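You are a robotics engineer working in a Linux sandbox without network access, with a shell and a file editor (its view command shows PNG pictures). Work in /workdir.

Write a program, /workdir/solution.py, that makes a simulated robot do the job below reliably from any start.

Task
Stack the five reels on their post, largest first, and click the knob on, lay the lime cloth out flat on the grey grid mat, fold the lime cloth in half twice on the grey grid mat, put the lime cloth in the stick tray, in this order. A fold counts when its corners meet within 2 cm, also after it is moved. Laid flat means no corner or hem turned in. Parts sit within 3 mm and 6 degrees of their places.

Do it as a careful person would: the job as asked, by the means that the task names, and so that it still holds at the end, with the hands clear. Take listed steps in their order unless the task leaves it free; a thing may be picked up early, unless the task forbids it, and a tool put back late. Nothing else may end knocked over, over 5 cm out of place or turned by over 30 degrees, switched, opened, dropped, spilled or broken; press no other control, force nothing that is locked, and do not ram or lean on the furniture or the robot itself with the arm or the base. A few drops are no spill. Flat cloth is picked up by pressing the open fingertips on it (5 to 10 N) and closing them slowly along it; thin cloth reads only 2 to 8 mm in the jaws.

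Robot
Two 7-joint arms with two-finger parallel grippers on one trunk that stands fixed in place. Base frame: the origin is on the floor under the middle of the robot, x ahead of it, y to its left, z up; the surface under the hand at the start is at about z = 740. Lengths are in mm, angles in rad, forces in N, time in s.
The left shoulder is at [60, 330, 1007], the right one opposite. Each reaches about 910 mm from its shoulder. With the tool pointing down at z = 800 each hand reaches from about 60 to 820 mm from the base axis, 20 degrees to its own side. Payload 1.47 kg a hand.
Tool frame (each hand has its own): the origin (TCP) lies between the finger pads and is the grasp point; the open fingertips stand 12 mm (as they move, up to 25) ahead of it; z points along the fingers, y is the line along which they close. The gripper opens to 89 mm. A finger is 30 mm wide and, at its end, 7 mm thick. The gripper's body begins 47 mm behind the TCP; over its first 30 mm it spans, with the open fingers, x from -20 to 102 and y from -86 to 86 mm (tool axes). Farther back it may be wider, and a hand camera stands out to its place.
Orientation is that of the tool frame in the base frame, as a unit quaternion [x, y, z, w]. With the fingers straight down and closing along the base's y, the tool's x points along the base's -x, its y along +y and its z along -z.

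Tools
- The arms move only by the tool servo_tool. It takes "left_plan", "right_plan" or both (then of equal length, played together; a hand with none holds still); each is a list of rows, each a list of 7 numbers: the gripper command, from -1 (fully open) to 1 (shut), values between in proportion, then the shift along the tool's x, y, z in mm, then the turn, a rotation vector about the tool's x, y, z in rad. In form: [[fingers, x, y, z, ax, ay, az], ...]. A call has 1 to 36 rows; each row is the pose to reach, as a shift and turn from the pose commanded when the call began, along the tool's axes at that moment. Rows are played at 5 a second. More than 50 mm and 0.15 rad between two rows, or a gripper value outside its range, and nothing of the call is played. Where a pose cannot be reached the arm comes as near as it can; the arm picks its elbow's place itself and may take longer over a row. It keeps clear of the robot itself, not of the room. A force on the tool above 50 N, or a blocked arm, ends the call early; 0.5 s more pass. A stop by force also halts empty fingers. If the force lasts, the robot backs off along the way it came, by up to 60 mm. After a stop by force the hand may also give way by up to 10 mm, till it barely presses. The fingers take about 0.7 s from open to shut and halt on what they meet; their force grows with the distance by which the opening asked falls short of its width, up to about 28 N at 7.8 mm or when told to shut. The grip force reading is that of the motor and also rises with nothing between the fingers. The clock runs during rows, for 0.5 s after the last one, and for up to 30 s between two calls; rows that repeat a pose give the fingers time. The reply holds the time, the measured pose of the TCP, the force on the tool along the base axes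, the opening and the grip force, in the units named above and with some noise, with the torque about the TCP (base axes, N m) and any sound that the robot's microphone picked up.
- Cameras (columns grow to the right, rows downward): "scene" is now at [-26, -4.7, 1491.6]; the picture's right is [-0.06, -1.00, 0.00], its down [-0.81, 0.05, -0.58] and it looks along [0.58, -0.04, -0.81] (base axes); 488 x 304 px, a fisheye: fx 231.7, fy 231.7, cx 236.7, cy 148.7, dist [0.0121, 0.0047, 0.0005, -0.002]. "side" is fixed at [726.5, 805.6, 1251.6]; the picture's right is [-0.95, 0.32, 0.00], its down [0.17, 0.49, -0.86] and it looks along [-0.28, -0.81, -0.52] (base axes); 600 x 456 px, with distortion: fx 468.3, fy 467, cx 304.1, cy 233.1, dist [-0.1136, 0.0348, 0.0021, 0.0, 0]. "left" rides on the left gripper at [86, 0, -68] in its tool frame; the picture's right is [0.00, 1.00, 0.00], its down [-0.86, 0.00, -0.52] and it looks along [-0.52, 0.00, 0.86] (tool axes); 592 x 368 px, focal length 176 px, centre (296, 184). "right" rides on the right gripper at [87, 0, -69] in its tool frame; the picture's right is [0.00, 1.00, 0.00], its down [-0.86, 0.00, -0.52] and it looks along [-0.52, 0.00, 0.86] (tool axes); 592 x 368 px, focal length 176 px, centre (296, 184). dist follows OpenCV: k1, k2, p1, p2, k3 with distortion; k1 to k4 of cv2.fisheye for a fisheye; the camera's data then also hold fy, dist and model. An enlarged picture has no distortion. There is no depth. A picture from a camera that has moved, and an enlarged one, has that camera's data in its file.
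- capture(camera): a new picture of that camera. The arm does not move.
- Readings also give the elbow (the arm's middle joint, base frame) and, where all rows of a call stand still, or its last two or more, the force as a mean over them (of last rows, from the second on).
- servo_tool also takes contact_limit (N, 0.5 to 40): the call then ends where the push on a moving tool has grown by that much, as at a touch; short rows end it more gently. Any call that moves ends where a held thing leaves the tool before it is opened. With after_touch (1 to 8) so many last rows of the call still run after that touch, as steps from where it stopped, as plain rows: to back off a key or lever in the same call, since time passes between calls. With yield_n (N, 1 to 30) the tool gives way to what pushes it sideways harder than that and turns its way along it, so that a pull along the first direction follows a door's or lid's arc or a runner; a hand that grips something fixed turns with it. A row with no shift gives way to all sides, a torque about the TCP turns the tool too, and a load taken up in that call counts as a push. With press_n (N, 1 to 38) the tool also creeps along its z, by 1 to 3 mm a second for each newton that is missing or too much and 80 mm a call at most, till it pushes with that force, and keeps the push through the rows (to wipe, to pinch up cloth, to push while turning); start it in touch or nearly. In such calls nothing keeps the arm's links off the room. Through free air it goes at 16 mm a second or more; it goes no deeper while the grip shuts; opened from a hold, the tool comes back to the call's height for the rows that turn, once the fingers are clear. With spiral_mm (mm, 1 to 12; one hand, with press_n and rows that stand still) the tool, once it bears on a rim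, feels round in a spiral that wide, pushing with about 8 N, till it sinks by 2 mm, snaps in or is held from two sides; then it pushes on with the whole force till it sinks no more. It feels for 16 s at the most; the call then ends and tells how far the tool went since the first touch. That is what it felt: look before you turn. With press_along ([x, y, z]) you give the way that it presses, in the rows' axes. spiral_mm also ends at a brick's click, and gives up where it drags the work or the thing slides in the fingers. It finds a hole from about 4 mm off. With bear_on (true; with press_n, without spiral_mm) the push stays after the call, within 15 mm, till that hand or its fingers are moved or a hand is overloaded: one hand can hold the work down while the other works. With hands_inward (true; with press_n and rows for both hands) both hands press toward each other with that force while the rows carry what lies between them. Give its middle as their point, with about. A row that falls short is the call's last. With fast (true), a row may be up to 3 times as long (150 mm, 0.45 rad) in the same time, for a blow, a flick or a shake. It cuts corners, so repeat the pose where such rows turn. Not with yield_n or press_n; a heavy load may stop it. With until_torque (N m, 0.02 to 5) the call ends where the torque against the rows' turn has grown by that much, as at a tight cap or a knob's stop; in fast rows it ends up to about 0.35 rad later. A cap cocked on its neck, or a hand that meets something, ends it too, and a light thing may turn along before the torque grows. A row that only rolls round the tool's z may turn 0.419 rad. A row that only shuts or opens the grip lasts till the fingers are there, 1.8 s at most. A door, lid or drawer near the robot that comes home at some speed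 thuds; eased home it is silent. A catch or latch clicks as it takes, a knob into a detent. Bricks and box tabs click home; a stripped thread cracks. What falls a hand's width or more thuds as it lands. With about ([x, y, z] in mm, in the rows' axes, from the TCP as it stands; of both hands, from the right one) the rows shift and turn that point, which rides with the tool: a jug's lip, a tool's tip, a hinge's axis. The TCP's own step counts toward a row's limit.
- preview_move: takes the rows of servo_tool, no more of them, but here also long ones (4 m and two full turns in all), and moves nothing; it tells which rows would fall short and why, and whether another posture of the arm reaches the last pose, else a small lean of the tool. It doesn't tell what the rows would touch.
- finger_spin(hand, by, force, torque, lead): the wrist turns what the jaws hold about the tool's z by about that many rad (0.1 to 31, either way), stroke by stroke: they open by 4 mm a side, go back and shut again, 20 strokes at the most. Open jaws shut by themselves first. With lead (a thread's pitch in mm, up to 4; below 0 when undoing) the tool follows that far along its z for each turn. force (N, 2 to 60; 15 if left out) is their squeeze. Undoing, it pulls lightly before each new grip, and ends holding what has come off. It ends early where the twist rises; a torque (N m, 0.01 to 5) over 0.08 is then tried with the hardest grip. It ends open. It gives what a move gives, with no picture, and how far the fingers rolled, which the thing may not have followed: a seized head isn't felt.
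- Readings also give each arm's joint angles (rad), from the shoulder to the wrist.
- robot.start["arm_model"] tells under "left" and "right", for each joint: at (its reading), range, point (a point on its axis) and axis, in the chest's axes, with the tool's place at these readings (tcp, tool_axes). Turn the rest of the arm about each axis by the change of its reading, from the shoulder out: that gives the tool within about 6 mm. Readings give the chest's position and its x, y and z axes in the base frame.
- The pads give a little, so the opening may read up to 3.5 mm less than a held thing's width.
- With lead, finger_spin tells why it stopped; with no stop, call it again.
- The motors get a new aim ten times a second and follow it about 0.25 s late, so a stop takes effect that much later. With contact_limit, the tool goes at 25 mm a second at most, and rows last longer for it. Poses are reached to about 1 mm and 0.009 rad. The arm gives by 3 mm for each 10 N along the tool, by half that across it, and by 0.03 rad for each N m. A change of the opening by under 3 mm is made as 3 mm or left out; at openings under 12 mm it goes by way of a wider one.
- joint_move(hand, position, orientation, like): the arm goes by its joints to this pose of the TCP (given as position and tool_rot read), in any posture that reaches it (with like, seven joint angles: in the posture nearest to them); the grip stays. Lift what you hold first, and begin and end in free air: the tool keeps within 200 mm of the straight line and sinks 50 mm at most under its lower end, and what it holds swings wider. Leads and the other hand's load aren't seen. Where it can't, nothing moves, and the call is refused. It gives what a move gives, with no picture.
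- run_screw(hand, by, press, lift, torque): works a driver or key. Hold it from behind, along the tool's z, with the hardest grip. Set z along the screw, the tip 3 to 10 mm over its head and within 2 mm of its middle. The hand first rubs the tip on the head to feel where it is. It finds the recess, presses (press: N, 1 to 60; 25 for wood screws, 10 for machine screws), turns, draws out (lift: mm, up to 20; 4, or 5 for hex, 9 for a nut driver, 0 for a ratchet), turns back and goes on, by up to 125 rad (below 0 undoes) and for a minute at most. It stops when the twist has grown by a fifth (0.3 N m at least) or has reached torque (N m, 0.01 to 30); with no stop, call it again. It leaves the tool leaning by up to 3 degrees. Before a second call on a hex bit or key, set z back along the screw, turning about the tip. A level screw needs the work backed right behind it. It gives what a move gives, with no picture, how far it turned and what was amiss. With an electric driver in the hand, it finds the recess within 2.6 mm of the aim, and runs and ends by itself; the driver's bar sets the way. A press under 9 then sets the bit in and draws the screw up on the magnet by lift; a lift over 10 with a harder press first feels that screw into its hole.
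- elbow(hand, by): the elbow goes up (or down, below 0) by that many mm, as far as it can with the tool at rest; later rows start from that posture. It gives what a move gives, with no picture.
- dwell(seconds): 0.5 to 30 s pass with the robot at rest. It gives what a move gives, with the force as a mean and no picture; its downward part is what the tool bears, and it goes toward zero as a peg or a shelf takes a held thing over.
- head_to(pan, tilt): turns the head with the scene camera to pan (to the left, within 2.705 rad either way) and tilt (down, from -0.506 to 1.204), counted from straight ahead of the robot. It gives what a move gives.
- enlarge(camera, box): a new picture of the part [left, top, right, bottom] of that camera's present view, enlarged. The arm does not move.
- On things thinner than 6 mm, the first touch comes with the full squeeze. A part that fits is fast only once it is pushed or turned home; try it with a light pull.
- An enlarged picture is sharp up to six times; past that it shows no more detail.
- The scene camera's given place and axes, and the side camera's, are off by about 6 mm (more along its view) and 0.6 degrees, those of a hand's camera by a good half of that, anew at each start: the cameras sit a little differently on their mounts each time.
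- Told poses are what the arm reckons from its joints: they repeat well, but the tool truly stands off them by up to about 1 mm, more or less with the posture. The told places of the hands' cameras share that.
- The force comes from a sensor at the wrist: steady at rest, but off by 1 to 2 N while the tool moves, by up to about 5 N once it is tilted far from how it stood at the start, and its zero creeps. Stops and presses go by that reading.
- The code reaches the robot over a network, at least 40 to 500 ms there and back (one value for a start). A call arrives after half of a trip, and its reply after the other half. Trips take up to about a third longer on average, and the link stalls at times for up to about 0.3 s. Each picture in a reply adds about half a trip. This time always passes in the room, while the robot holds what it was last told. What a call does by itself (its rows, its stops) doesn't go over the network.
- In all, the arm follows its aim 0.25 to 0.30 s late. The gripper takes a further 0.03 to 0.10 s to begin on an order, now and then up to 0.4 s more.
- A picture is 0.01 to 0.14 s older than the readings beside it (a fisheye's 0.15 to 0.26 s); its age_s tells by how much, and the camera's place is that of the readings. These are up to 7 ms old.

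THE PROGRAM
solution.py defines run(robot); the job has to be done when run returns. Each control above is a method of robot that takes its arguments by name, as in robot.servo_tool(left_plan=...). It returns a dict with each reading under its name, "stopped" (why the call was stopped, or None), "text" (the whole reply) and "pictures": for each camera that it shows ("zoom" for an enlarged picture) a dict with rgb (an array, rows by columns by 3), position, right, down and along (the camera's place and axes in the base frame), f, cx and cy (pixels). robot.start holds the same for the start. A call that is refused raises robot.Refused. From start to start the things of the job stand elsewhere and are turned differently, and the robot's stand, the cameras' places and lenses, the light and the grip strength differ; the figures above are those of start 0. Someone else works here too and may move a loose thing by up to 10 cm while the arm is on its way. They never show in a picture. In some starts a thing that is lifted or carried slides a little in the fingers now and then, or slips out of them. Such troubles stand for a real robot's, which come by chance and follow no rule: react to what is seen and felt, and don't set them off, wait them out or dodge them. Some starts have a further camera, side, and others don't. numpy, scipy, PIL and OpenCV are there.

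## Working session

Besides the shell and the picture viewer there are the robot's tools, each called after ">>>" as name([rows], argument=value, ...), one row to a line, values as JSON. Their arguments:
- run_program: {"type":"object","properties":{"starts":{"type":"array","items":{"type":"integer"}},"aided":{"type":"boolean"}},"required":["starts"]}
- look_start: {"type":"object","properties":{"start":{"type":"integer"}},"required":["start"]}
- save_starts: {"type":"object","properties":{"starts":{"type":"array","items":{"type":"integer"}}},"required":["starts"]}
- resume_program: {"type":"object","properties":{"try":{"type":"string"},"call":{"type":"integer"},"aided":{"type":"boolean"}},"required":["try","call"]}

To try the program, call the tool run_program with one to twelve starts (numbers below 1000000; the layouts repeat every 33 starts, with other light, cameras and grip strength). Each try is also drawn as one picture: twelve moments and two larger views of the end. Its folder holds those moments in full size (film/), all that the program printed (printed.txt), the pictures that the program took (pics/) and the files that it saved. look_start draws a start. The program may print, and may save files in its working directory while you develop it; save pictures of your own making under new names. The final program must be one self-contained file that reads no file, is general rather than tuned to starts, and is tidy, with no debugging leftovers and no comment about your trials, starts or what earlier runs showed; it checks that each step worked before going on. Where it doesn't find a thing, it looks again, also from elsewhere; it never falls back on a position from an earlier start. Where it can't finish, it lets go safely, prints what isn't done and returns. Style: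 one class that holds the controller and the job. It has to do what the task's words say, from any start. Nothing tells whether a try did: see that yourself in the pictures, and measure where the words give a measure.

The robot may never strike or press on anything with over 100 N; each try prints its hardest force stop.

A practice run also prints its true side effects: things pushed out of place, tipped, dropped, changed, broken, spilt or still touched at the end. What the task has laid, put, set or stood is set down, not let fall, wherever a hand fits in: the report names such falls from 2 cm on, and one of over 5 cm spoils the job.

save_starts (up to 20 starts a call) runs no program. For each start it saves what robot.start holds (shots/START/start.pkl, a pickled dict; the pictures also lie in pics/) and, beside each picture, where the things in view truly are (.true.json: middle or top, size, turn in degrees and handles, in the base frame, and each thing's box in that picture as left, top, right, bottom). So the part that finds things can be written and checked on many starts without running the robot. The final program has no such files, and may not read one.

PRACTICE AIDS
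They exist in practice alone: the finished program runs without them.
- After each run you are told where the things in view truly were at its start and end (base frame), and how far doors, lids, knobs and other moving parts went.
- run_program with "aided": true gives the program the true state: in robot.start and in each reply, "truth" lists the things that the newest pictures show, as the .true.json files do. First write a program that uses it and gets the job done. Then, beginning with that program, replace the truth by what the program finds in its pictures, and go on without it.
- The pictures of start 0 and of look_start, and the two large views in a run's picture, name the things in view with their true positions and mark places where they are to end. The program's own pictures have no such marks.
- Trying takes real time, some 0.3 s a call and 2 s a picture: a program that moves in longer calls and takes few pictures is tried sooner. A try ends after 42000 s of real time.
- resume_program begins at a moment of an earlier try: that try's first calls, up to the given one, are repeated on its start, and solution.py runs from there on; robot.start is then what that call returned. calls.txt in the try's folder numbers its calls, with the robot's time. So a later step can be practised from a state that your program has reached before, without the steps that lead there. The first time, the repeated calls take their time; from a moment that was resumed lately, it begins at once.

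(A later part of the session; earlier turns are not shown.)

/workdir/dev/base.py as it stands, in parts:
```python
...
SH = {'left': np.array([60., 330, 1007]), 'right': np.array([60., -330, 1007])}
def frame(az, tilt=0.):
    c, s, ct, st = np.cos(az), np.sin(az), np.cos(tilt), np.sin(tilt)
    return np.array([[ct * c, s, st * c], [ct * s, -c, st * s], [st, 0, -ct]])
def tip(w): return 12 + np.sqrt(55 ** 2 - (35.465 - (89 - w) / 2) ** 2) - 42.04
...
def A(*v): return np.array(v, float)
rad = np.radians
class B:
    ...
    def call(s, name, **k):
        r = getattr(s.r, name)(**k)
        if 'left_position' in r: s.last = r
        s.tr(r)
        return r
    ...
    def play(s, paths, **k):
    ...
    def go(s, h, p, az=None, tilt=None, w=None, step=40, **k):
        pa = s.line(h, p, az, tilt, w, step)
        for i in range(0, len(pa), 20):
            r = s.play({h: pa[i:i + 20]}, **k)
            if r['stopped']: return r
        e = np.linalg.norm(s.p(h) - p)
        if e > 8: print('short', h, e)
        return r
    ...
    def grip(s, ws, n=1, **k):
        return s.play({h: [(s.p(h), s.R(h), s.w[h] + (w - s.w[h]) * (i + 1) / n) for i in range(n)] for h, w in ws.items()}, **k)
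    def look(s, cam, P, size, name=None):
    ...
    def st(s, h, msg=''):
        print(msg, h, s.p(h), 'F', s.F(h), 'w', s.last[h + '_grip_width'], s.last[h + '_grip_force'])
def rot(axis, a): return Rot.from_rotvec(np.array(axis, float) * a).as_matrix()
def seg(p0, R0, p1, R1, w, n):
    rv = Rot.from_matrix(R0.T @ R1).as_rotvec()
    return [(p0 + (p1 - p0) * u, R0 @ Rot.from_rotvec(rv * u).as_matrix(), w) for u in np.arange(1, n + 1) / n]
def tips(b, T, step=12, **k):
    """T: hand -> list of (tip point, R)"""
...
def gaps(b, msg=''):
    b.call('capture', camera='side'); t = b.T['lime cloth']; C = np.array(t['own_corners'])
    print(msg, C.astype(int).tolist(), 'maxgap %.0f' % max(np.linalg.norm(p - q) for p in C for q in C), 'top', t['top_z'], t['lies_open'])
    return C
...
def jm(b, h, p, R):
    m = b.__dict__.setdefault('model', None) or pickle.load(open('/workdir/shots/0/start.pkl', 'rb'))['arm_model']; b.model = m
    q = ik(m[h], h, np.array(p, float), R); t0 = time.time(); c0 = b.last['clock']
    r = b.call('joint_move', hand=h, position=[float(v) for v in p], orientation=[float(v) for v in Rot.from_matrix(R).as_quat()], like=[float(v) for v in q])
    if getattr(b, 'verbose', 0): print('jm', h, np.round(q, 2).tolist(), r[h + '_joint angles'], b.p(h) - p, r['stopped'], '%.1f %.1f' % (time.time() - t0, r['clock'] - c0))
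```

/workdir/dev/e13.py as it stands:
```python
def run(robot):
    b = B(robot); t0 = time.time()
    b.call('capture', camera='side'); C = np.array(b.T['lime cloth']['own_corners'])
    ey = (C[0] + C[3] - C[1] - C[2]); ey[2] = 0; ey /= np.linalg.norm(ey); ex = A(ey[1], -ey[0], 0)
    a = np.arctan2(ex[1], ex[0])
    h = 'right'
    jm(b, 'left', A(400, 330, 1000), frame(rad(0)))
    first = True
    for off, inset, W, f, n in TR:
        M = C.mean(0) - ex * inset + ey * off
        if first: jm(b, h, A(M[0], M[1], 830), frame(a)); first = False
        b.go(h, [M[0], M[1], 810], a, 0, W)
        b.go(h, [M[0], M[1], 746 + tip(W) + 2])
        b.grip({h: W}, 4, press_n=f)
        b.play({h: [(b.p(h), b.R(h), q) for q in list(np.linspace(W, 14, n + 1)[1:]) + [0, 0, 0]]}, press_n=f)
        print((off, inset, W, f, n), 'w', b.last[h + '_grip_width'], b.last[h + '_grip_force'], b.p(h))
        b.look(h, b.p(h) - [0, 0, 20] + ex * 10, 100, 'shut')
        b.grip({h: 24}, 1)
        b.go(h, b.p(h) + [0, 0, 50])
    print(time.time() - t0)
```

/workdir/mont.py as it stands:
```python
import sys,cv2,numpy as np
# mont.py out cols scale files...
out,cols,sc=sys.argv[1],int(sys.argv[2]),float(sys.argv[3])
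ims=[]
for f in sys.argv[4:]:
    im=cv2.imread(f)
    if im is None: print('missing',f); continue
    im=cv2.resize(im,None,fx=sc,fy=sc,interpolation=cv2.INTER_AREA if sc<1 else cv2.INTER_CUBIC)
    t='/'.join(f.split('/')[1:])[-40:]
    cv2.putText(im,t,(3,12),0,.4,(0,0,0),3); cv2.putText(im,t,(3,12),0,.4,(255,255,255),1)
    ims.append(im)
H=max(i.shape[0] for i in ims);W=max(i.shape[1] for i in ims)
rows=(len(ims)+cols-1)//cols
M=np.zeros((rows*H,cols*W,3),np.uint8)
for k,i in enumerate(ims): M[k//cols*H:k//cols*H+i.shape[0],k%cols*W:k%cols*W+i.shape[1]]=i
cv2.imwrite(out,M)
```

View /workdir/pics/m.png

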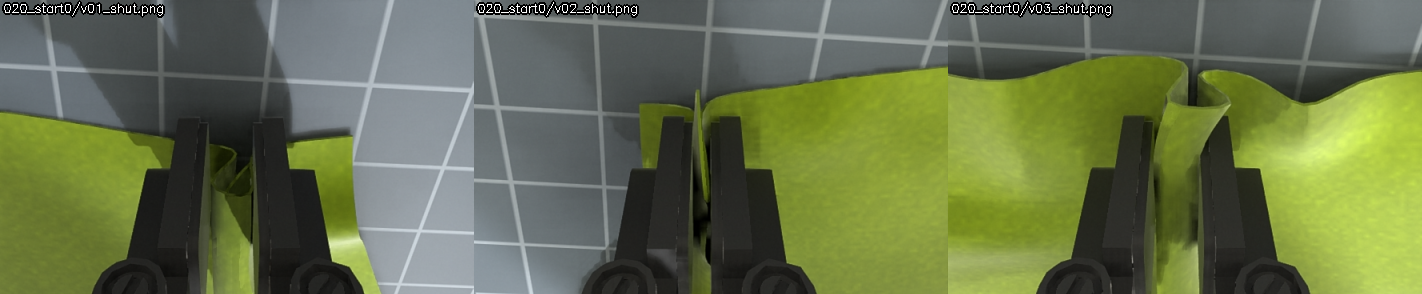

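```bash
cd /workdir && (cat dev/base.py; echo "TR=[(6,18,60,10,6)]"; cat dev/e13.py) > solution.py
```

```text
(no output)
```

>>> resume_program(try="008_start0", call=32, aided=true)

```text
start 0: the program ran to its end; ended at 78 s after 11 calls; force stops 0; side effects: none; picture: runs/021_start0/film.png
truly, at the start (base frame, mm): ribbon post middle [324.0, 98.0, 794.0], turned 93.0 degrees; purple satin reel middle [602.0, -403.0, 748.0], turned -164.0 degrees; orange satin reel middle [531.0, 229.0, 748.0], turned 4.0 degrees; red satin reel middle [585.0, -292.0, 748.0], turned 173.0 degrees; teal satin reel middle [460.0, 216.0, 748.0], turned -11.0 degrees; pink satin reel middle [362.0, -7.0, 748.0], turned -25.0 degrees; post knob middle [659.0, -323.0, 750.0], turned 85.0 degrees; lime cloth middle [669.0, -48.0, 742.0], its own corners [[505.0, 102.0, 743.0], [520.0, -200.0, 743.0], [823.0, -191.0, 743.0], [808.0, 111.0, 745.0]], 100% lying open; grey grid mat top [635.0, -55.0, 742.0], turned 90.0 degrees; stick tray top [735.0, 290.0, 744.0], turned -85.0 degrees; stick tray middle [735.0, 290.0, 752.0], turned -85.0 degrees
truly, at the end (base frame, mm): ribbon post middle [324.0, 98.0, 794.0], turned 93.0 degrees; purple satin reel middle [602.0, -403.0, 748.0], turned -164.0 degrees; orange satin reel middle [531.0, 229.0, 748.0], turned 4.0 degrees; red satin reel middle [585.0, -292.0, 748.0], turned 173.0 degrees; teal satin reel middle [460.0, 216.0, 748.0], turned -11.0 degrees; pink satin reel middle [362.0, -7.0, 748.0], turned -25.0 degrees; post knob middle [659.0, -323.0, 750.0], turned 85.0 degrees; lime cloth middle [607.0, -44.0, 745.0], its own corners [[673.0, 101.0, 743.0], [698.0, -163.0, 743.0], [702.0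, -163.0, 744.0], [676.0, 89.0, 746.0]], 49% lying open; grey grid mat top [635.0, -55.0, 742.0], turned 90.0 degrees; stick tray top [735.0, 290.0, 744.0], turned -85.0 degrees; stick tray middle [735.0, 290.0, 752.0], turned -85.0 degrees; red tape gun middle [466.0, 594.0, 769.0], turned 10.0 degrees; shipping label middle [702.0, 575.0, 815.0], turned -90.0 degrees
(6, 18, 60, 10, 6) w 11.2 27.5 [652.  -33.4 769.2]
short right 9.872183142547607
44.45580554008484
```

```bash
cd /workdir && (cat dev/base.py; echo "TR=[(0,18,60,10,6)]"; cat dev/e13.py) > solution.py
```

```text
(no output)
```

>>> resume_program(try="008_start0", call=32, aided=true)

```text
start 0: the program ran to its end; ended at 83 s after 11 calls; force stops 0; side effects: none; picture: runs/022_start0/film.png
truly, at the start (base frame, mm): ribbon post middle [324.0, 98.0, 794.0], turned 93.0 degrees; purple satin reel middle [602.0, -403.0, 748.0], turned -164.0 degrees; orange satin reel middle [531.0, 229.0, 748.0], turned 4.0 degrees; red satin reel middle [585.0, -292.0, 748.0], turned 173.0 degrees; teal satin reel middle [460.0, 216.0, 748.0], turned -11.0 degrees; pink satin reel middle [362.0, -7.0, 748.0], turned -25.0 degrees; post knob middle [659.0, -323.0, 750.0], turned 85.0 degrees; lime cloth middle [669.0, -48.0, 742.0], its own corners [[505.0, 102.0, 743.0], [520.0, -200.0, 743.0], [823.0, -191.0, 743.0], [808.0, 111.0, 745.0]], 100% lying open; grey grid mat top [635.0, -55.0, 742.0], turned 90.0 degrees; stick tray top [735.0, 290.0, 744.0], turned -85.0 degrees; stick tray middle [735.0, 290.0, 752.0], turned -85.0 degrees
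truly, at the end (base frame, mm): ribbon post middle [324.0, 98.0, 794.0], turned 93.0 degrees; purple satin reel middle [602.0, -403.0, 748.0], turned -164.0 degrees; orange satin reel middle [531.0, 229.0, 748.0], turned 4.0 degrees; red satin reel middle [585.0, -292.0, 748.0], turned 173.0 degrees; teal satin reel middle [460.0, 216.0, 748.0], turned -11.0 degrees; pink satin reel middle [362.0, -7.0, 748.0], turned -25.0 degrees; post knob middle [659.0, -323.0, 750.0], turned 85.0 degrees; lime cloth middle [606.0, -41.0, 745.0], its own corners [[672.0, 107.0, 743.0], [692.0, -162.0, 743.0], [696.0, -163.0, 744.0], [682.0, 86.0, 745.0]], 49% lying open; grey grid mat top [635.0, -55.0, 742.0], turned 90.0 degrees; stick tray top [735.0, 290.0, 744.0], turned -85.0 degrees; stick tray middle [735.0, 290.0, 752.0], turned -85.0 degrees; red tape gun middle [466.0, 594.0, 769.0], turned 10.0 degrees; shipping label middle [702.0, 575.0, 815.0], turned -90.0 degrees
(0, 18, 60, 10, 6) w 4.5 3.6 [653.2 -41.  768.8]
short right 10.564563407921694
67.27197456359863
```

```bash
cd /workdir && (cat dev/base.py; echo "TR=[(-6,18,60,10,6)]"; cat dev/e13.py) > solution.py
```

```text
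(no output)
```

>>> resume_program(try="008_start0", call=32, aided=true)

```text
start 0: the program ran to its end; ended at 79 s after 11 calls; force stops 0; side effects: none; picture: runs/023_start0/film.png
truly, at the start (base frame, mm): ribbon post middle [324.0, 98.0, 794.0], turned 93.0 degrees; purple satin reel middle [602.0, -403.0, 748.0], turned -164.0 degrees; orange satin reel middle [531.0, 229.0, 748.0], turned 4.0 degrees; red satin reel middle [585.0, -292.0, 748.0], turned 173.0 degrees; teal satin reel middle [460.0, 216.0, 748.0], turned -11.0 degrees; pink satin reel middle [362.0, -7.0, 748.0], turned -25.0 degrees; post knob middle [659.0, -323.0, 750.0], turned 85.0 degrees; lime cloth middle [669.0, -48.0, 742.0], its own corners [[505.0, 102.0, 743.0], [520.0, -200.0, 743.0], [823.0, -191.0, 743.0], [808.0, 111.0, 745.0]], 100% lying open; grey grid mat top [635.0, -55.0, 742.0], turned 90.0 degrees; stick tray top [735.0, 290.0, 744.0], turned -85.0 degrees; stick tray middle [735.0, 290.0, 752.0], turned -85.0 degrees
truly, at the end (base frame, mm): ribbon post middle [324.0, 98.0, 794.0], turned 93.0 degrees; purple satin reel middle [602.0, -403.0, 748.0], turned -164.0 degrees; orange satin reel middle [531.0, 229.0, 748.0], turned 4.0 degrees; red satin reel middle [585.0, -292.0, 748.0], turned 173.0 degrees; teal satin reel middle [460.0, 216.0, 748.0], turned -11.0 degrees; pink satin reel middle [362.0, -7.0, 748.0], turned -25.0 degrees; post knob middle [659.0, -323.0, 750.0], turned 85.0 degrees; lime cloth middle [606.0, -47.0, 745.0], its own corners [[674.0, 101.0, 743.0], [693.0, -167.0, 743.0], [696.0, -169.0, 744.0], [678.0, 87.0, 746.0]], 50% lying open; grey grid mat top [635.0, -55.0, 742.0], turned 90.0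 degrees; stick tray top [735.0, 290.0, 744.0], turned -85.0 degrees; stick tray middle [735.0, 290.0, 752.0], turned -85.0 degrees; red tape gun middle [466.0, 594.0, 769.0], turned 10.0 degrees; shipping label middle [702.0, 575.0, 815.0], turned -90.0 degrees
(-6, 18, 60, 10, 6) w 11.5 27.9 [652.9 -47.3 769.4]
short right 9.398936110007392
47.151896715164185
```

```bash
cd /workdir && python3 mont.py pics/m.png 3 0.8 runs/02[123]_start0/v0*.png
```

```text
(no output)
```

View /workdir/pics/m.png

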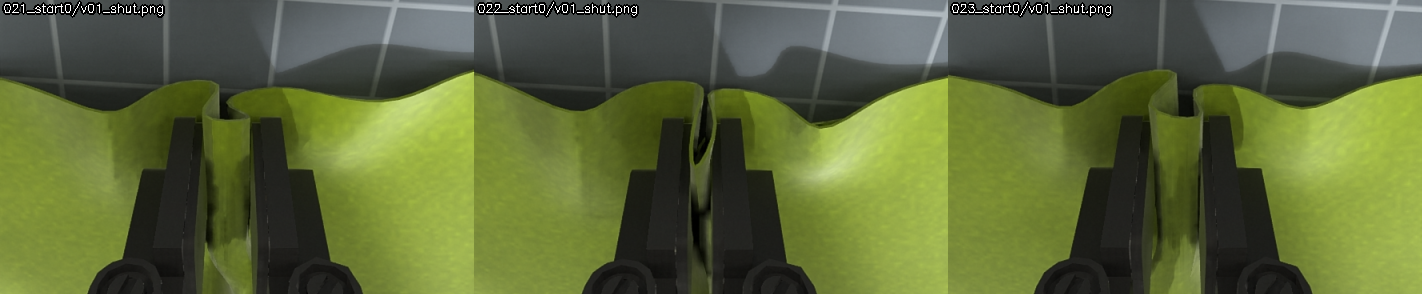

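```bash
cd /workdir
(cat dev/base.py; echo "INSET,W,FORCE,N,TILT,UP=30,60,20,6,0,30"; cat dev/e12.py) > solution.py
```

```text
(no output)
```

>>> resume_program(try="008_start0", call=32, aided=true)

```text
start 0: the program ran to its end; ended at 114 s after 28 calls; force stops 0; side effects: none; picture: runs/024_start0/film.png
truly, at the start (base frame, mm): ribbon post middle [324.0, 98.0, 794.0], turned 93.0 degrees; purple satin reel middle [602.0, -403.0, 748.0], turned -164.0 degrees; orange satin reel middle [531.0, 229.0, 748.0], turned 4.0 degrees; red satin reel middle [585.0, -292.0, 748.0], turned 173.0 degrees; teal satin reel middle [460.0, 216.0, 748.0], turned -11.0 degrees; pink satin reel middle [362.0, -7.0, 748.0], turned -25.0 degrees; post knob middle [659.0, -323.0, 750.0], turned 85.0 degrees; lime cloth middle [669.0, -48.0, 742.0], its own corners [[505.0, 102.0, 743.0], [520.0, -200.0, 743.0], [823.0, -191.0, 743.0], [808.0, 111.0, 745.0]], 100% lying open; grey grid mat top [635.0, -55.0, 742.0], turned 90.0 degrees; stick tray top [735.0, 290.0, 744.0], turned -85.0 degrees; stick tray middle [735.0, 290.0, 752.0], turned -85.0 degrees
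truly, at the end (base frame, mm): ribbon post middle [324.0, 98.0, 794.0], turned 93.0 degrees; purple satin reel middle [602.0, -403.0, 748.0], turned -164.0 degrees; orange satin reel middle [531.0, 229.0, 748.0], turned 4.0 degrees; red satin reel middle [585.0, -292.0, 748.0], turned 173.0 degrees; teal satin reel middle [460.0, 216.0, 748.0], turned -11.0 degrees; pink satin reel middle [362.0, -7.0, 748.0], turned -25.0 degrees; post knob middle [659.0, -323.0, 750.0], turned 85.0 degrees; lime cloth middle [623.0, -49.0, 751.0], its own corners [[675.0, 101.0, 743.0], [688.0, -159.0, 747.0], [688.0, -2.0, 743.0], [659.0, 6.0, 746.0]], 31% lying open; grey grid mat top [635.0, -55.0, 742.0], turned 90.0 degrees; stick tray top [735.0, 290.0, 744.0], turned -85.0 degrees; red tape gun middle [466.0, 594.0, 769.0], turned 10.0 degrees; stick tray middle [735.0, 290.0, 752.0], turned -85.0 degrees; shipping label middle [702.0, 575.0, 815.0], turned -90.0 degrees
jm left [-0.0, -0.46, 0.0, 2.39, -0.0, 1.22, -0.0] [-0.003, -0.466, 0.002, 2.389, 0.002, 1.216, -0.002] [0.  0.1 0.1] None 2.5 4.3
jm right [0.46, 0.69, 0.0, 1.33, 0.0, 1.12, 0.4] [0.459, 0.689, 0.005, 1.337, -0.002, 1.112, 0.4] [ 0.1 -0.3 -0.3] None 1.6 2.8
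press right [641.1 -39.  763.9] F [-1.8 -1.6 17.4] w 62.3 5.6
shut right [643.1 -39.6 769.1] F [ 0.5 -1.9 19.9] w 10.1 28.0
held right [643.1 -39.6 769.1] F [ 0.6 -1.8 19.9] w 10.1 26.4
off right [ -3.5  -1.2 -16.4]
up right [639.1 -40.9 900.8] F [ 0.4  0.  -0.4] w 7.7 20.0
up [[676, 98, 743], [695, -154, 743], [674, -27, 752], [655, -23, 753]] maxgap 253 top 900.0 0.33
mid [[675, 101, 743], [687, -156, 747], [688, 0, 743], [665, 9, 746]] maxgap 257 top 844.0 0.32
rel [[675, 101, 743], [688, -159, 747], [688, -2, 743], [659, 6, 746]] maxgap 260 top 785.0 0.31
164.87882804870605
```

```bash
cd /workdir && python3 mont.py pics/m.png 3 0.7 runs/024_start0/v0*.png
```

```text
(no output)
```

View /workdir/pics/m.png

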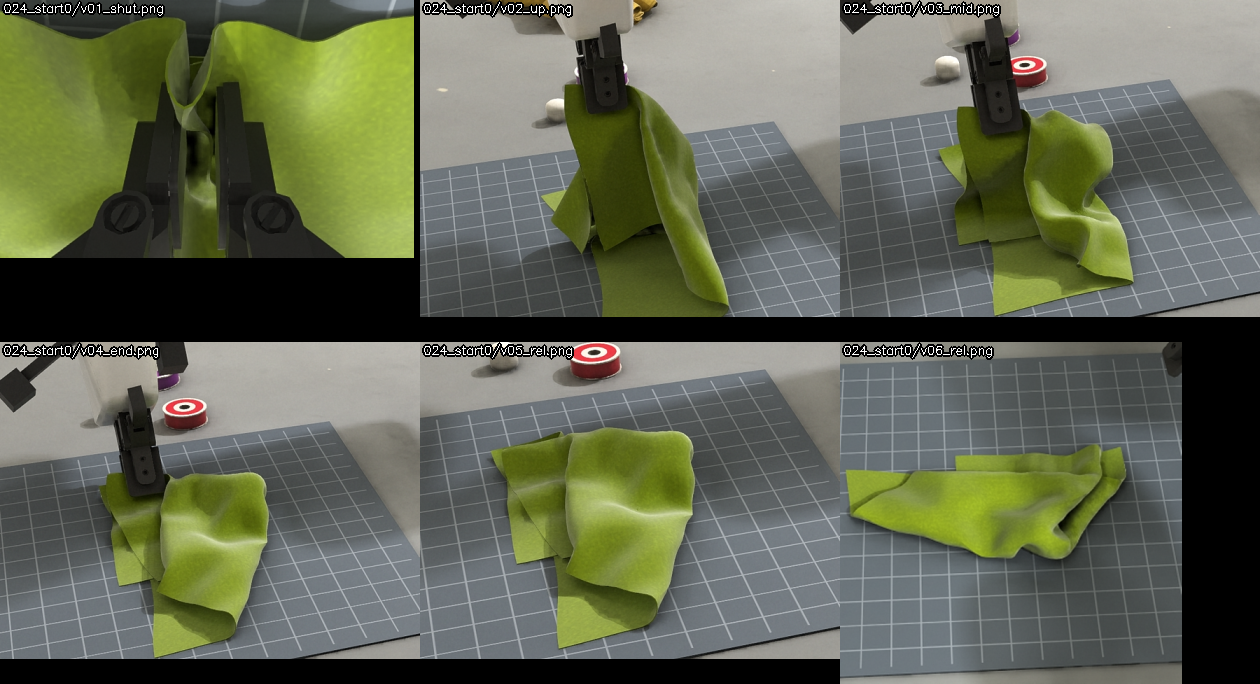

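```bash
cd /workdir
cat > dev/e14.py <<'EOF'
def edge_pinch(b, h, E, inw, d, out, roll, f=7, n=5, zs=744, az=None):
    """E edge point, inw unit vector into the cloth"""
    a = np.arctan2(inw[1], inw[0]) + np.pi / 2
    if np.cos(a - az) < 0: a += np.pi
    R = rot(np.cross(inw, [0, 0, 1]), rad(roll)) @ frame(a)
    W = d + out
    c = E + inw * (d - W / 2); c[2] = zs + 3
    jm(b, h, c - R[:, 2] * (tip(W) + 50), R)
    b.grip({h: W}, 1)
    tips(b, {h: [(c, R)]}, step=30)
    b.grip({h: W}, 4, press_n=f); b.st(h, 'press'); print(b.last[h + '_torque'])
    b.look(h, b.p(h) - [0, 0, 20], 120, 'open')
    p = b.p(h)
    b.play({h: [(p + inw * (W - max(q, 6)) / 2, R, q) for q in list(np.linspace(W, 14, n + 1)[1:]) + [0, 0]]}, press_n=f)
    b.st(h, 'shut'); print(b.last[h + '_torque'])
    b.call('dwell', seconds=1); b.st(h, 'held')
    b.look(h, b.p(h) - [0, 0, 20], 120, 'shut')
    return R
def run(robot):
    b = B(robot); t0 = time.time()
    b.call('capture', camera='side'); C = np.array(b.T['lime cloth']['own_corners']); print(C.tolist())
    ey = (C[0] + C[3] - C[1] - C[2]); ey[2] = 0; ey /= np.linalg.norm(ey); ex = A(ey[1], -ey[0], 0)
    h = 'right'
    jm(b, 'left', A(400, 330, 1000), frame(rad(0)))
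    E = (C[0] + C[3]) / 2 - ex * INSET; G = (C[1] + C[2]) / 2 - ex * INSET
    R = edge_pinch(b, h, E, -ey, D, OUT, ROLL, az=0)
    E[2] = G[2] = 743
    R0 = frame(np.arctan2(ex[1], ex[0]))
    def Rr(a): return rot(ex, rad(a)) @ R0
    def pt(s, z): return E - ey * s + A(0, 0, z)
    tips(b, {h: [(pt(D + 8, 30), Rr(0)), (pt(80, 70), Rr(10))]})
    b.look('side', [600, -20, 780], 380, 'a'); gaps(b)
    tips(b, {h: [(pt(150, 85), Rr(25)), (pt(210, 65), Rr(35))]})
    b.look('side', [600, -50, 780], 380, 'b'); gaps(b)
    tips(b, {h: [(pt(250, 38), Rr(45)), (pt(302 - D, 16), Rr(45))]})
    b.look('side', [600, -80, 780], 380, 'c'); gaps(b)
    b.grip({h: 24}, 1)
    tips(b, {h: [(b.p(h) + b.R(h)[:, 2] * (tip(24) - 140), b.R(h))]})
    gaps(b, 'rel')
    b.look('side', [600, -110, 750], 300, 'rel')
    print(time.time() - t0)
EOF
(cat dev/base.py; echo "INSET,D,OUT,ROLL=62,27,8,3"; cat dev/e14.py) > solution.py; python3 -c "
exec(open('dev/base.py').read())
inw=A(0,-1,0); R=rot(np.cross(inw,[0,0,1]),rad(10))@frame(0); print(R.round(2).tolist(), 'inner finger dz', (R[:,1]*np.sign(R[:,1]@inw))[2]); print((rot(A(1,0,0),rad(30))@frame(0))[:,2])"
```

```text
[[1.0, 0.0, 0.0], [0.0, -0.98, -0.17], [0.0, 0.17, -0.98]] inner finger dz 0.17364817766693033
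[ 0.   0.5 -0.9]
```

>>> resume_program(try="008_start0", call=32, aided=true)

```text
start 0: the program ran to its end; ended at 96 s after 29 calls; force stops 0; side effects: none; picture: runs/025_start0/film.png
truly, at the start (base frame, mm): ribbon post middle [324.0, 98.0, 794.0], turned 93.0 degrees; purple satin reel middle [602.0, -403.0, 748.0], turned -164.0 degrees; orange satin reel middle [531.0, 229.0, 748.0], turned 4.0 degrees; red satin reel middle [585.0, -292.0, 748.0], turned 173.0 degrees; teal satin reel middle [460.0, 216.0, 748.0], turned -11.0 degrees; pink satin reel middle [362.0, -7.0, 748.0], turned -25.0 degrees; post knob middle [659.0, -323.0, 750.0], turned 85.0 degrees; lime cloth middle [669.0, -48.0, 742.0], its own corners [[505.0, 102.0, 743.0], [520.0, -200.0, 743.0], [823.0, -191.0, 743.0], [808.0, 111.0, 745.0]], 100% lying open; grey grid mat top [635.0, -55.0, 742.0], turned 90.0 degrees; stick tray top [735.0, 290.0, 744.0], turned -85.0 degrees; stick tray middle [735.0, 290.0, 752.0], turned -85.0 degrees
truly, at the end (base frame, mm): ribbon post middle [324.0, 98.0, 794.0], turned 93.0 degrees; purple satin reel middle [602.0, -403.0, 748.0], turned -164.0 degrees; orange satin reel middle [531.0, 229.0, 748.0], turned 4.0 degrees; red satin reel middle [585.0, -292.0, 748.0], turned 173.0 degrees; teal satin reel middle [460.0, 216.0, 748.0], turned -11.0 degrees; pink satin reel middle [362.0, -7.0, 748.0], turned -25.0 degrees; post knob middle [659.0, -323.0, 750.0], turned 85.0 degrees; lime cloth middle [614.0, -108.0, 747.0], its own corners [[734.0, -43.0, 743.0], [677.0, -185.0, 743.0], [674.0, -202.0, 743.0], [663.0, -208.0, 743.0]], 37% lying open; grey grid mat top [635.0, -55.0, 742.0], turned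 90.0 degrees; stick tray top [735.0, 290.0, 744.0], turned -85.0 degrees; red tape gun middle [466.0, 594.0, 769.0], turned 10.0 degrees; yellow painting t-shirt middle [590.0, -669.0, 765.0], its own corners (two of the hem, then the upper outer ends) [[580.0, -692.0, 741.0], [574.0, -669.0, 793.0], [540.0, -753.0, 741.0], [550.0, -573.0, 741.0]], the middle of its top edge [717.0, -730.0, 747.0], 21% lying open; stick tray middle [735.0, 290.0, 752.0], turned -85.0 degrees; shipping label middle [702.0, 575.0, 815.0], turned -90.0 degrees
[[659.0, 114.0, 743.0], [677.0, -189.0, 743.0], [678.0, -192.0, 744.0], [655.0, 109.0, 746.0]]
press right [595.6  99.5 767.7] F [-2.4 -0.3  6.7] w 35.3 0.8
[0.04, 0.12, 0.04]
shut right [597.7  86.9 768.5] F [0.1 1.8 7.1] w 2.1 9.5
[0.03, 0.03, 0.01]
held right [597.7  86.9 768.5] F [0.2 1.8 6.8] w 2.1 9.2
 [[658, 114, 743], [677, -183, 743], [680, -183, 744], [637, 47, 822]] maxgap 298 top 824.0 0.48
 [[708, 15, 743], [677, -183, 743], [680, -183, 744], [641, -81, 826]] maxgap 200 top 826.0 0.37
 [[734, -43, 743], [677, -185, 743], [674, -202, 743], [649, -149, 779]] maxgap 170 top 779.0 0.36
rel [[734, -43, 743], [677, -185, 743], [674, -202, 743], [663, -208, 743]] maxgap 180 top 774.0 0.37
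105.86417818069458
```

```bash
cd /workdir && python3 mont.py pics/m.png 3 0.7 runs/025_start0/v0*.png
```

```text
(no output)
```

View /workdir/pics/m.png

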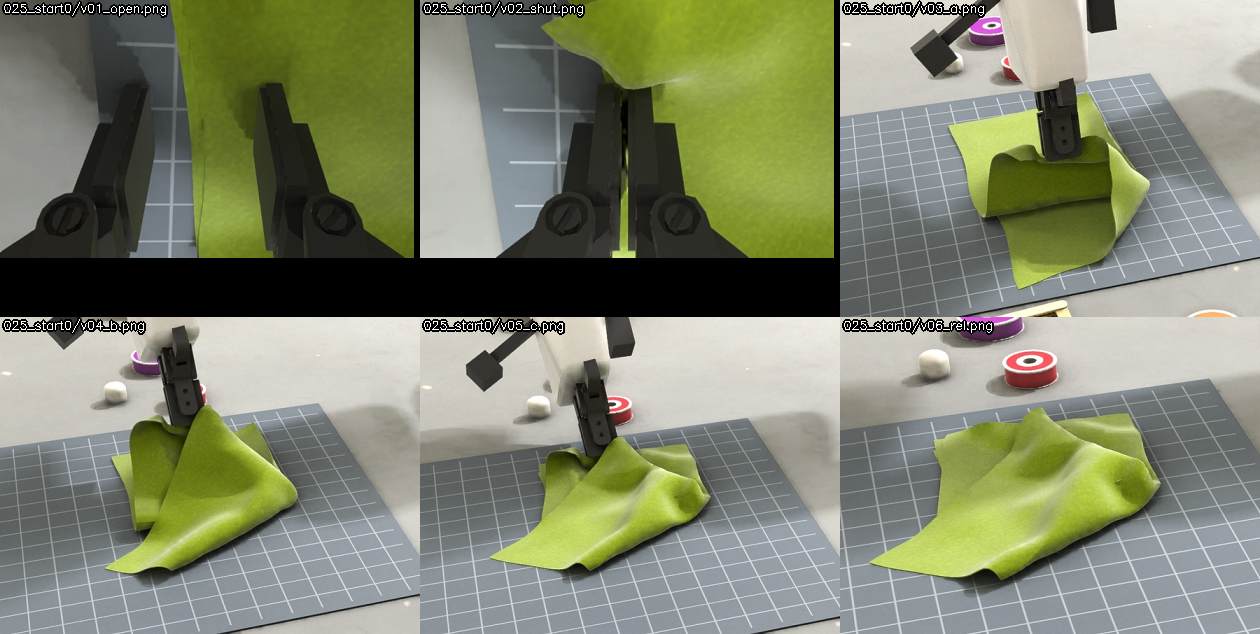

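```bash
cd /workdir
cat > dev/e15.py <<'EOF'
def run(robot):
    b = B(robot); t0 = time.time()
    C = gaps(b)
    ey = (C[0] + C[3] - C[1] - C[2]); ey[2] = 0; ey /= np.linalg.norm(ey); ex = A(ey[1], -ey[0], 0)
    a = np.arctan2(ex[1], ex[0])
    h = 'right'
    M = C.mean(0) - ex * 30
    jm(b, 'left', A(400, 330, 1000), frame(rad(0)))
    jm(b, h, A(M[0], M[1], 830), frame(a))
    b.go(h, [M[0], M[1], 800], w=70)
    b.look(h, [M[0] + 25, M[1], 743], 100, 'before')
    b.go(h, [M[0], M[1], 748 + tip(70)])
    b.grip({h: 70}, 6, press_n=2); b.st(h, 'press')
    p, R = b.p(h), b.R(h)
    b.play({h: [(p - ex * s, R, 70) for s in np.linspace(0, 8, 5)]}, press_n=2); b.st(h, 'drag')
    b.go(h, [M[0], M[1], 800])
    b.look(h, [M[0] + 25, M[1], 743], 100, 'after')
    gaps(b)
EOF
(cat dev/base.py; cat dev/e15.py) > solution.py
```

```text
(no output)
```

>>> resume_program(try="008_start0", call=32, aided=true)

```text
start 0: the program ran to its end; ended at 79 s after 13 calls; force stops 0; side effects: none; picture: runs/026_start0/film.png
truly, at the start (base frame, mm): ribbon post middle [324.0, 98.0, 794.0], turned 93.0 degrees; purple satin reel middle [602.0, -403.0, 748.0], turned -164.0 degrees; orange satin reel middle [531.0, 229.0, 748.0], turned 4.0 degrees; red satin reel middle [585.0, -292.0, 748.0], turned 173.0 degrees; teal satin reel middle [460.0, 216.0, 748.0], turned -11.0 degrees; pink satin reel middle [362.0, -7.0, 748.0], turned -25.0 degrees; post knob middle [659.0, -323.0, 750.0], turned 85.0 degrees; lime cloth middle [669.0, -48.0, 742.0], its own corners [[505.0, 102.0, 743.0], [520.0, -200.0, 743.0], [823.0, -191.0, 743.0], [808.0, 111.0, 745.0]], 100% lying open; grey grid mat top [635.0, -55.0, 742.0], turned 90.0 degrees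; stick tray top [735.0, 290.0, 744.0], turned -85.0 degrees; stick tray middle [735.0, 290.0, 752.0], turned -85.0 degrees
truly, at the end (base frame, mm): ribbon post middle [324.0, 98.0, 794.0], turned 93.0 degrees; purple satin reel middle [602.0, -403.0, 748.0], turned -164.0 degrees; orange satin reel middle [531.0, 229.0, 748.0], turned 4.0 degrees; red satin reel middle [585.0, -292.0, 748.0], turned 173.0 degrees; teal satin reel middle [460.0, 216.0, 748.0], turned -11.0 degrees; pink satin reel middle [362.0, -7.0, 748.0], turned -25.0 degrees; post knob middle [659.0, -323.0, 750.0], turned 85.0 degrees; lime cloth middle [590.0, -48.0, 744.0], its own corners [[653.0, 113.0, 743.0], [671.0, -189.0, 743.0], [673.0, -192.0, 744.0], [649.0, 109.0, 746.0]], 53% lying open; grey grid mat top [635.0, -55.0, 742.0], turned 90.0 degrees; stick tray top [735.0, 290.0, 744.0], turned -85.0 degrees; stick tray middle [735.0, 290.0, 752.0], turned -85.0 degrees; red tape gun middle [466.0, 594.0, 769.0], turned 10.0 degrees; shipping label middle [702.0, 575.0, 815.0], turned -90.0 degrees
 [[659, 114, 743], [677, -189, 743], [678, -192, 744], [655, 109, 746]] maxgap 307 top 758.0 0.53
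press right [638.5 -41.9 762.9] F [-0.7 -0.5  3.4] w 70.0 0.6
drag right [629.9 -42.5 762.8] F [ 1.4 -0.4  2.4] w 70.0 0.7
 [[653, 113, 743], [671, -189, 743], [673, -192, 744], [649, 109, 746]] maxgap 306 top 758.0 0.53
```

```bash
cd /workdir && python3 mont.py pics/m.png 2 1 runs/026_start0/v0*.png; tail -3 runs/026_start0/calls.txt
```

```text
43 77.7 s capture
44 78.2 s enlarge
45 78.8 s capture
```

View /workdir/pics/m.png

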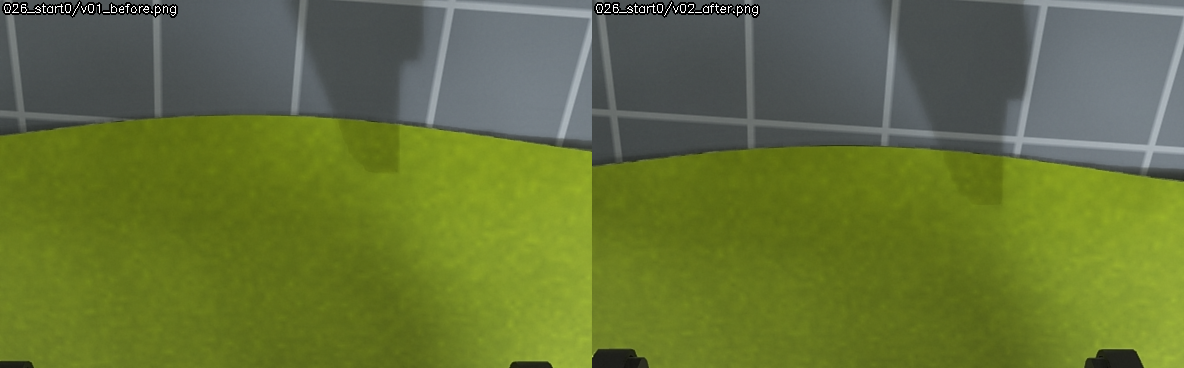

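```bash
cd /workdir && cat > dev/rect.py <<'EOF'
import pickle, json, sys, numpy as np, cv2
def project(c, P):
    d = P - np.array(c['position']); x, y, z = d @ np.array(c['right']), d @ np.array(c['down']), d @ np.array(c['along'])
    fy = c.get('fy', c['f']); k = c.get('dist')
    if c.get('model') == 'fisheye':
        r = np.hypot(x, y) + 1e-9; t = np.arctan2(r, z); t = t * (1 + sum(k[i] * t ** (2 * i + 2) for i in range(4))); a, b = x / r * t, y / r * t
    else:
        a, b = x / z, y / z
        if k is not None:
            r2 = a * a + b * b; g = 1 + k[0] * r2 + k[1] * r2 ** 2 + k[4] * r2 ** 3
            a, b = a * g + 2 * k[2] * a * b + k[3] * (r2 + 2 * a * a), b * g + k[2] * (r2 + 2 * b * b) + 2 * k[3] * a * b
    return c['cx'] + c['f'] * a, c['cy'] + fy * b
if __name__ == '__main__':
    out = []
    for s in range(16):
        st = pickle.load(open(f'shots/{s}/start.pkl', 'rb'))
        cam = 'side' if 'side' in st['pictures'] else 'scene'
        T = json.load(open(f'shots/{s}/pics/000_scene.true.json'))['things']
        cl = [t for t in T if t['name'] == 'lime cloth'][0]; C = np.array(cl['own_corners']); m = C.mean(0)
        ex = C[3] - C[0]; ex[2] = 0; ex /= np.linalg.norm(ex); ey = np.array([-ex[1], ex[0], 0])
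        g = np.arange(-190, 190, 1.); U, V = np.meshgrid(g, g)
        P = m * [1, 1, 0] + [0, 0, 743] - V[..., None] * ex - U[..., None] * ey
        u, v = project(st['pictures'][cam], P)
        im = cv2.remap(st['pictures'][cam]['rgb'], u.astype('f4'), v.astype('f4'), cv2.INTER_CUBIC)
        cv2.polylines(im, [np.int32([[190 - (c - m) @ ey, 190 - (c - m) @ ex] for c in C])], True, (255, 0, 0))
        cv2.putText(im, f'{s} {cam}', (5, 15), 0, .5, (255, 255, 255))
        out.append(im)
        print(s, [round(np.linalg.norm(C[i] - C[i - 1])) for i in range(4)], round(np.degrees(np.arctan2(ex[1], ex[0]))))
    cv2.imwrite('pics/m.png', np.vstack([np.hstack(out[i:i + 4]) for i in range(0, 12, 4)])[..., ::-1])
EOF
python3 dev/rect.py
```

```text
0 [303, 302, 303, 302] 2
1 [304, 302, 304, 303] 14
2 [303, 303, 304, 302] 33
3 [303, 303, 304, 302] 3
4 [304, 302, 303, 302] 4
5 [304, 303, 303, 301] 23
6 [302, 302, 304, 302] 26
7 [304, 302, 303, 302] 0
8 [303, 303, 303, 302] -6
9 [303, 303, 303, 302] 7
10 [298, 296, 300, 290] 22
11 [304, 303, 304, 302] 6
12 [303, 303, 302, 301] 28
13 [303, 303, 303, 302] 7
14 [148, 213, 199, 201] 15
15 [303, 302, 303, 301] 26
```

View /workdir/pics/m.png

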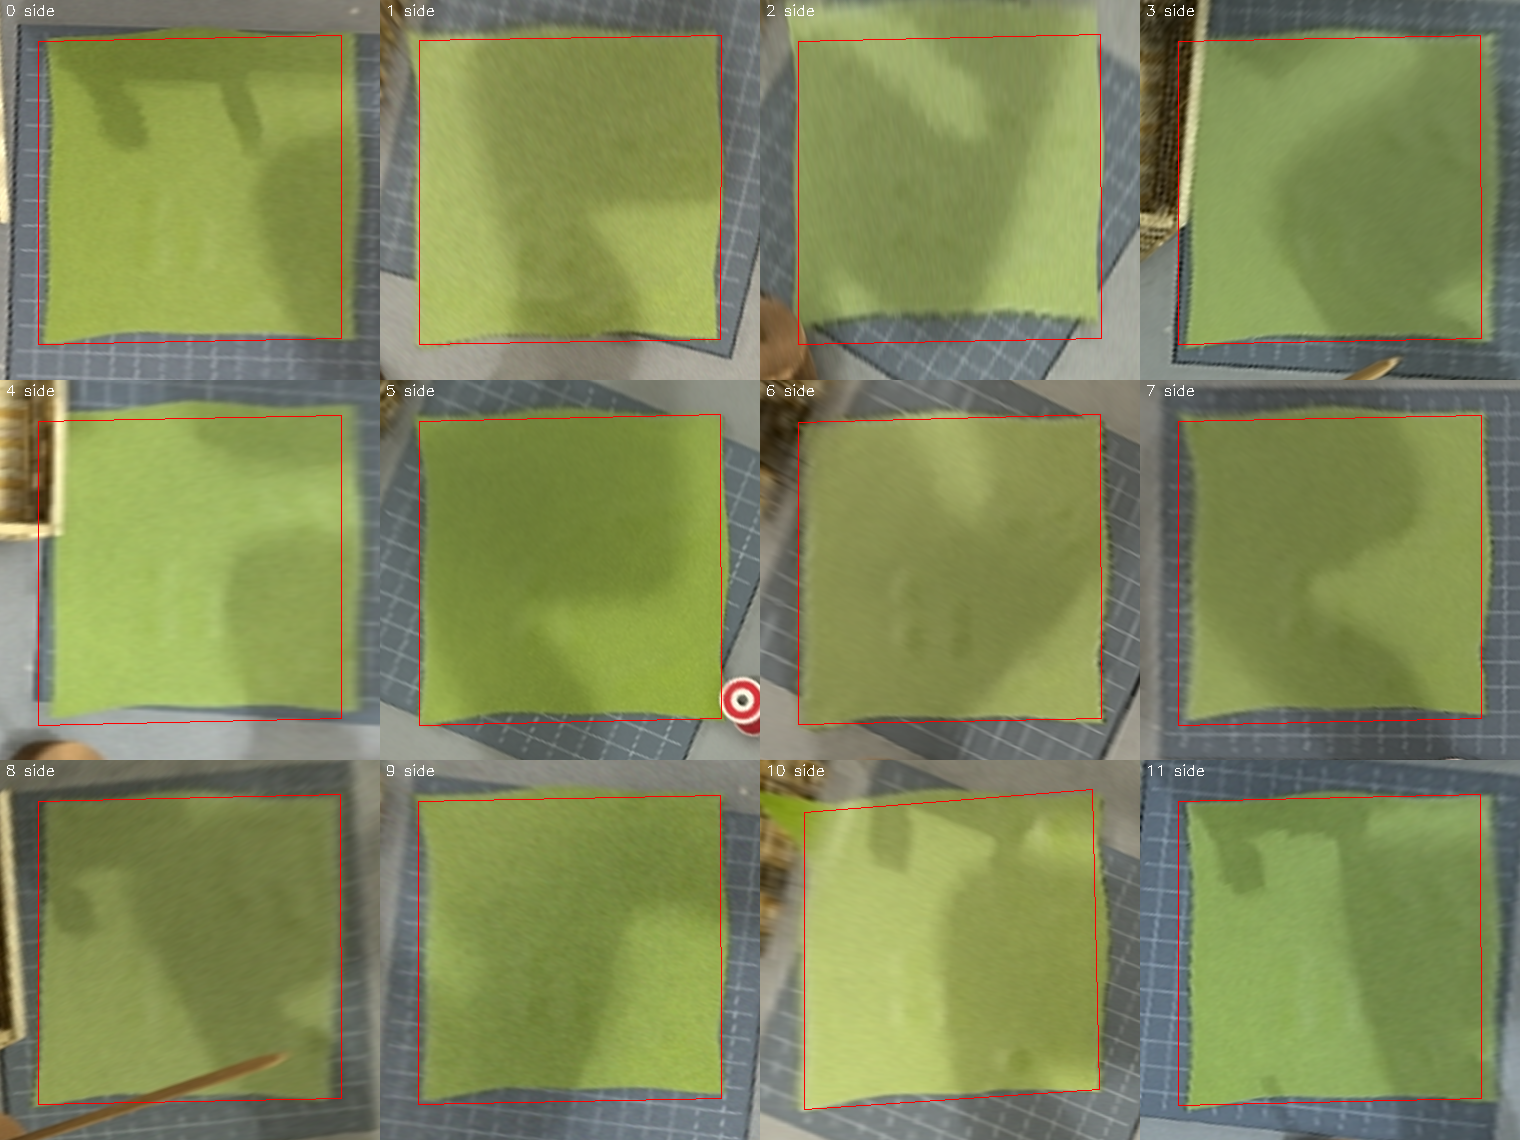

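```bash
cd /workdir
cat >> dev/base.py <<'EOF'
def reach(h, p, R):
    d = p - 247 * R[:, 2] - SH[h]; a = d @ R[:, 2]
    return np.hypot(a, np.linalg.norm(d - a * R[:, 2]) - 76)
Z = A(0, 0, 1)
def P3(p, z): return A(p[0], p[1], z)
def axes(C):
    ex = C[3] + C[2] - C[0] - C[1]; ex[2] = 0; ex /= np.linalg.norm(ex)
    return ex, A(-ex[1], ex[0], 0), np.arctan2(ex[1], ex[0])
def low(R): return abs(R[2, 0]) * 15
def pinch2(b, G, W, f=7, n=4, zs=744):
    """G: hand -> (point, R)"""
    for h, (p, R) in G.items():
        jm(b, h, P3(p, zs + 60) - R[:, 2] * tip(W), R)
    b.grip({h: W for h in G}, 1)
    tips(b, {h: [(P3(p, zs + 3 + low(R)), R)] for h, (p, R) in G.items()}, step=30)
    b.grip({h: W for h in G}, 4, press_n=f)
    for h in G: b.st(h, 'press')
    b.play({h: [(b.p(h), b.R(h), q) for q in list(np.linspace(W, 14, n + 1)[1:]) + [0, 0]] for h in G}, press_n=f)
    b.call('dwell', seconds=.6)
    for h in G: b.st(h, 'shut')
EOF
cat > dev/e16.py <<'EOF'
def run(robot):
    b = B(robot); t0 = time.time()
    C = gaps(b); ex, ey, a = axes(C); mat = A(*b.T['grey grid mat_top']['top'])
    h = 'right'; c = C.mean(0); goal = mat + A(-25, 20, 0)
    jm(b, 'left', A(400, 330, 1000), frame(0))
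    jm(b, h, P3(c, 820), frame(a))
    tips(b, {h: [(P3(c, 747), frame(a))]}, step=30)
    b.grip({h: 89}, 4, press_n=4); b.st(h, 'press')
    p = b.p(h)
    b.play({h: seg(p, b.R(h), P3(goal, p[2]), frame(0), 89, 12)}, press_n=4); b.st(h, 'drag')
    tips(b, {h: [(P3(goal, 820), frame(0))]}, step=30)
    C = gaps(b, 'squared'); ex, ey, a = axes(C); print(goal, C.mean(0), np.degrees(a))
    b.look('scene', mat, 480, 'sq')
    P = {'left': (C[0] + C[3]) / 2 - ey * 28, 'right': (C[1] + C[2]) / 2 + ey * 24}
    xh = mat[0] - 186 + 15
    lean = rot(ey, rad(LEAN))
    for pitch in range(0, 40, 2):
        Rl = frame(a - np.pi / 2, rad(pitch))
        if reach('left', A(xh + 130, P['left'][1], 757) - (lean @ Rl)[:, 2] * 24, lean @ Rl) < 636: break
    print('pitch', pitch)
    R = {'left': Rl, 'right': frame(a - np.pi / 2)}
    pinch2(b, {h: (P[h], R[h]) for h in ('right', 'left')}, 40)
    P = {h: b.p(h) + b.R(h)[:, 2] * tip(0) for h in SH}
    s0 = xh - (P['left'][0] + P['right'][0]) / 2
    def way(*pts): tips(b, {h: [(P[h] + ex * s + Z * z, rot(ey, rad(t)) @ R[h]) for s, z, t in pts] for h in SH})
    way((0, 60, 0), (-20, 150, 10), (s0 - 25, 150, 15))
    b.look('scene', mat, 480, 'up')
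    way((s0 + 5, 115, 15), (s0 + 50, 70, 15), (s0 + 100, 30, LEAN), (s0 + 130, 12, LEAN))
    b.grip({h: 24 for h in SH}, 1)
    tips(b, {h: [(b.p(h) + b.R(h)[:, 2] * (tip(24) - 90), b.R(h))] for h in SH}, step=25)
    jm(b, 'left', A(400, 330, 1000), frame(0))
    C = gaps(b, 'fold1')
    b.look('scene', mat, 480, 'rel')
    print(time.time() - t0)
EOF
(cat dev/base.py; echo "LEAN=15"; cat dev/e16.py) > solution.py; python3 -c "
exec(open('dev/base.py').read())
print((rot(A(0,1,0),rad(15))@frame(0))[:,2].tolist())"
```

```text
[-0.25881904510252074, 0.0, -0.9659258262890682]
```

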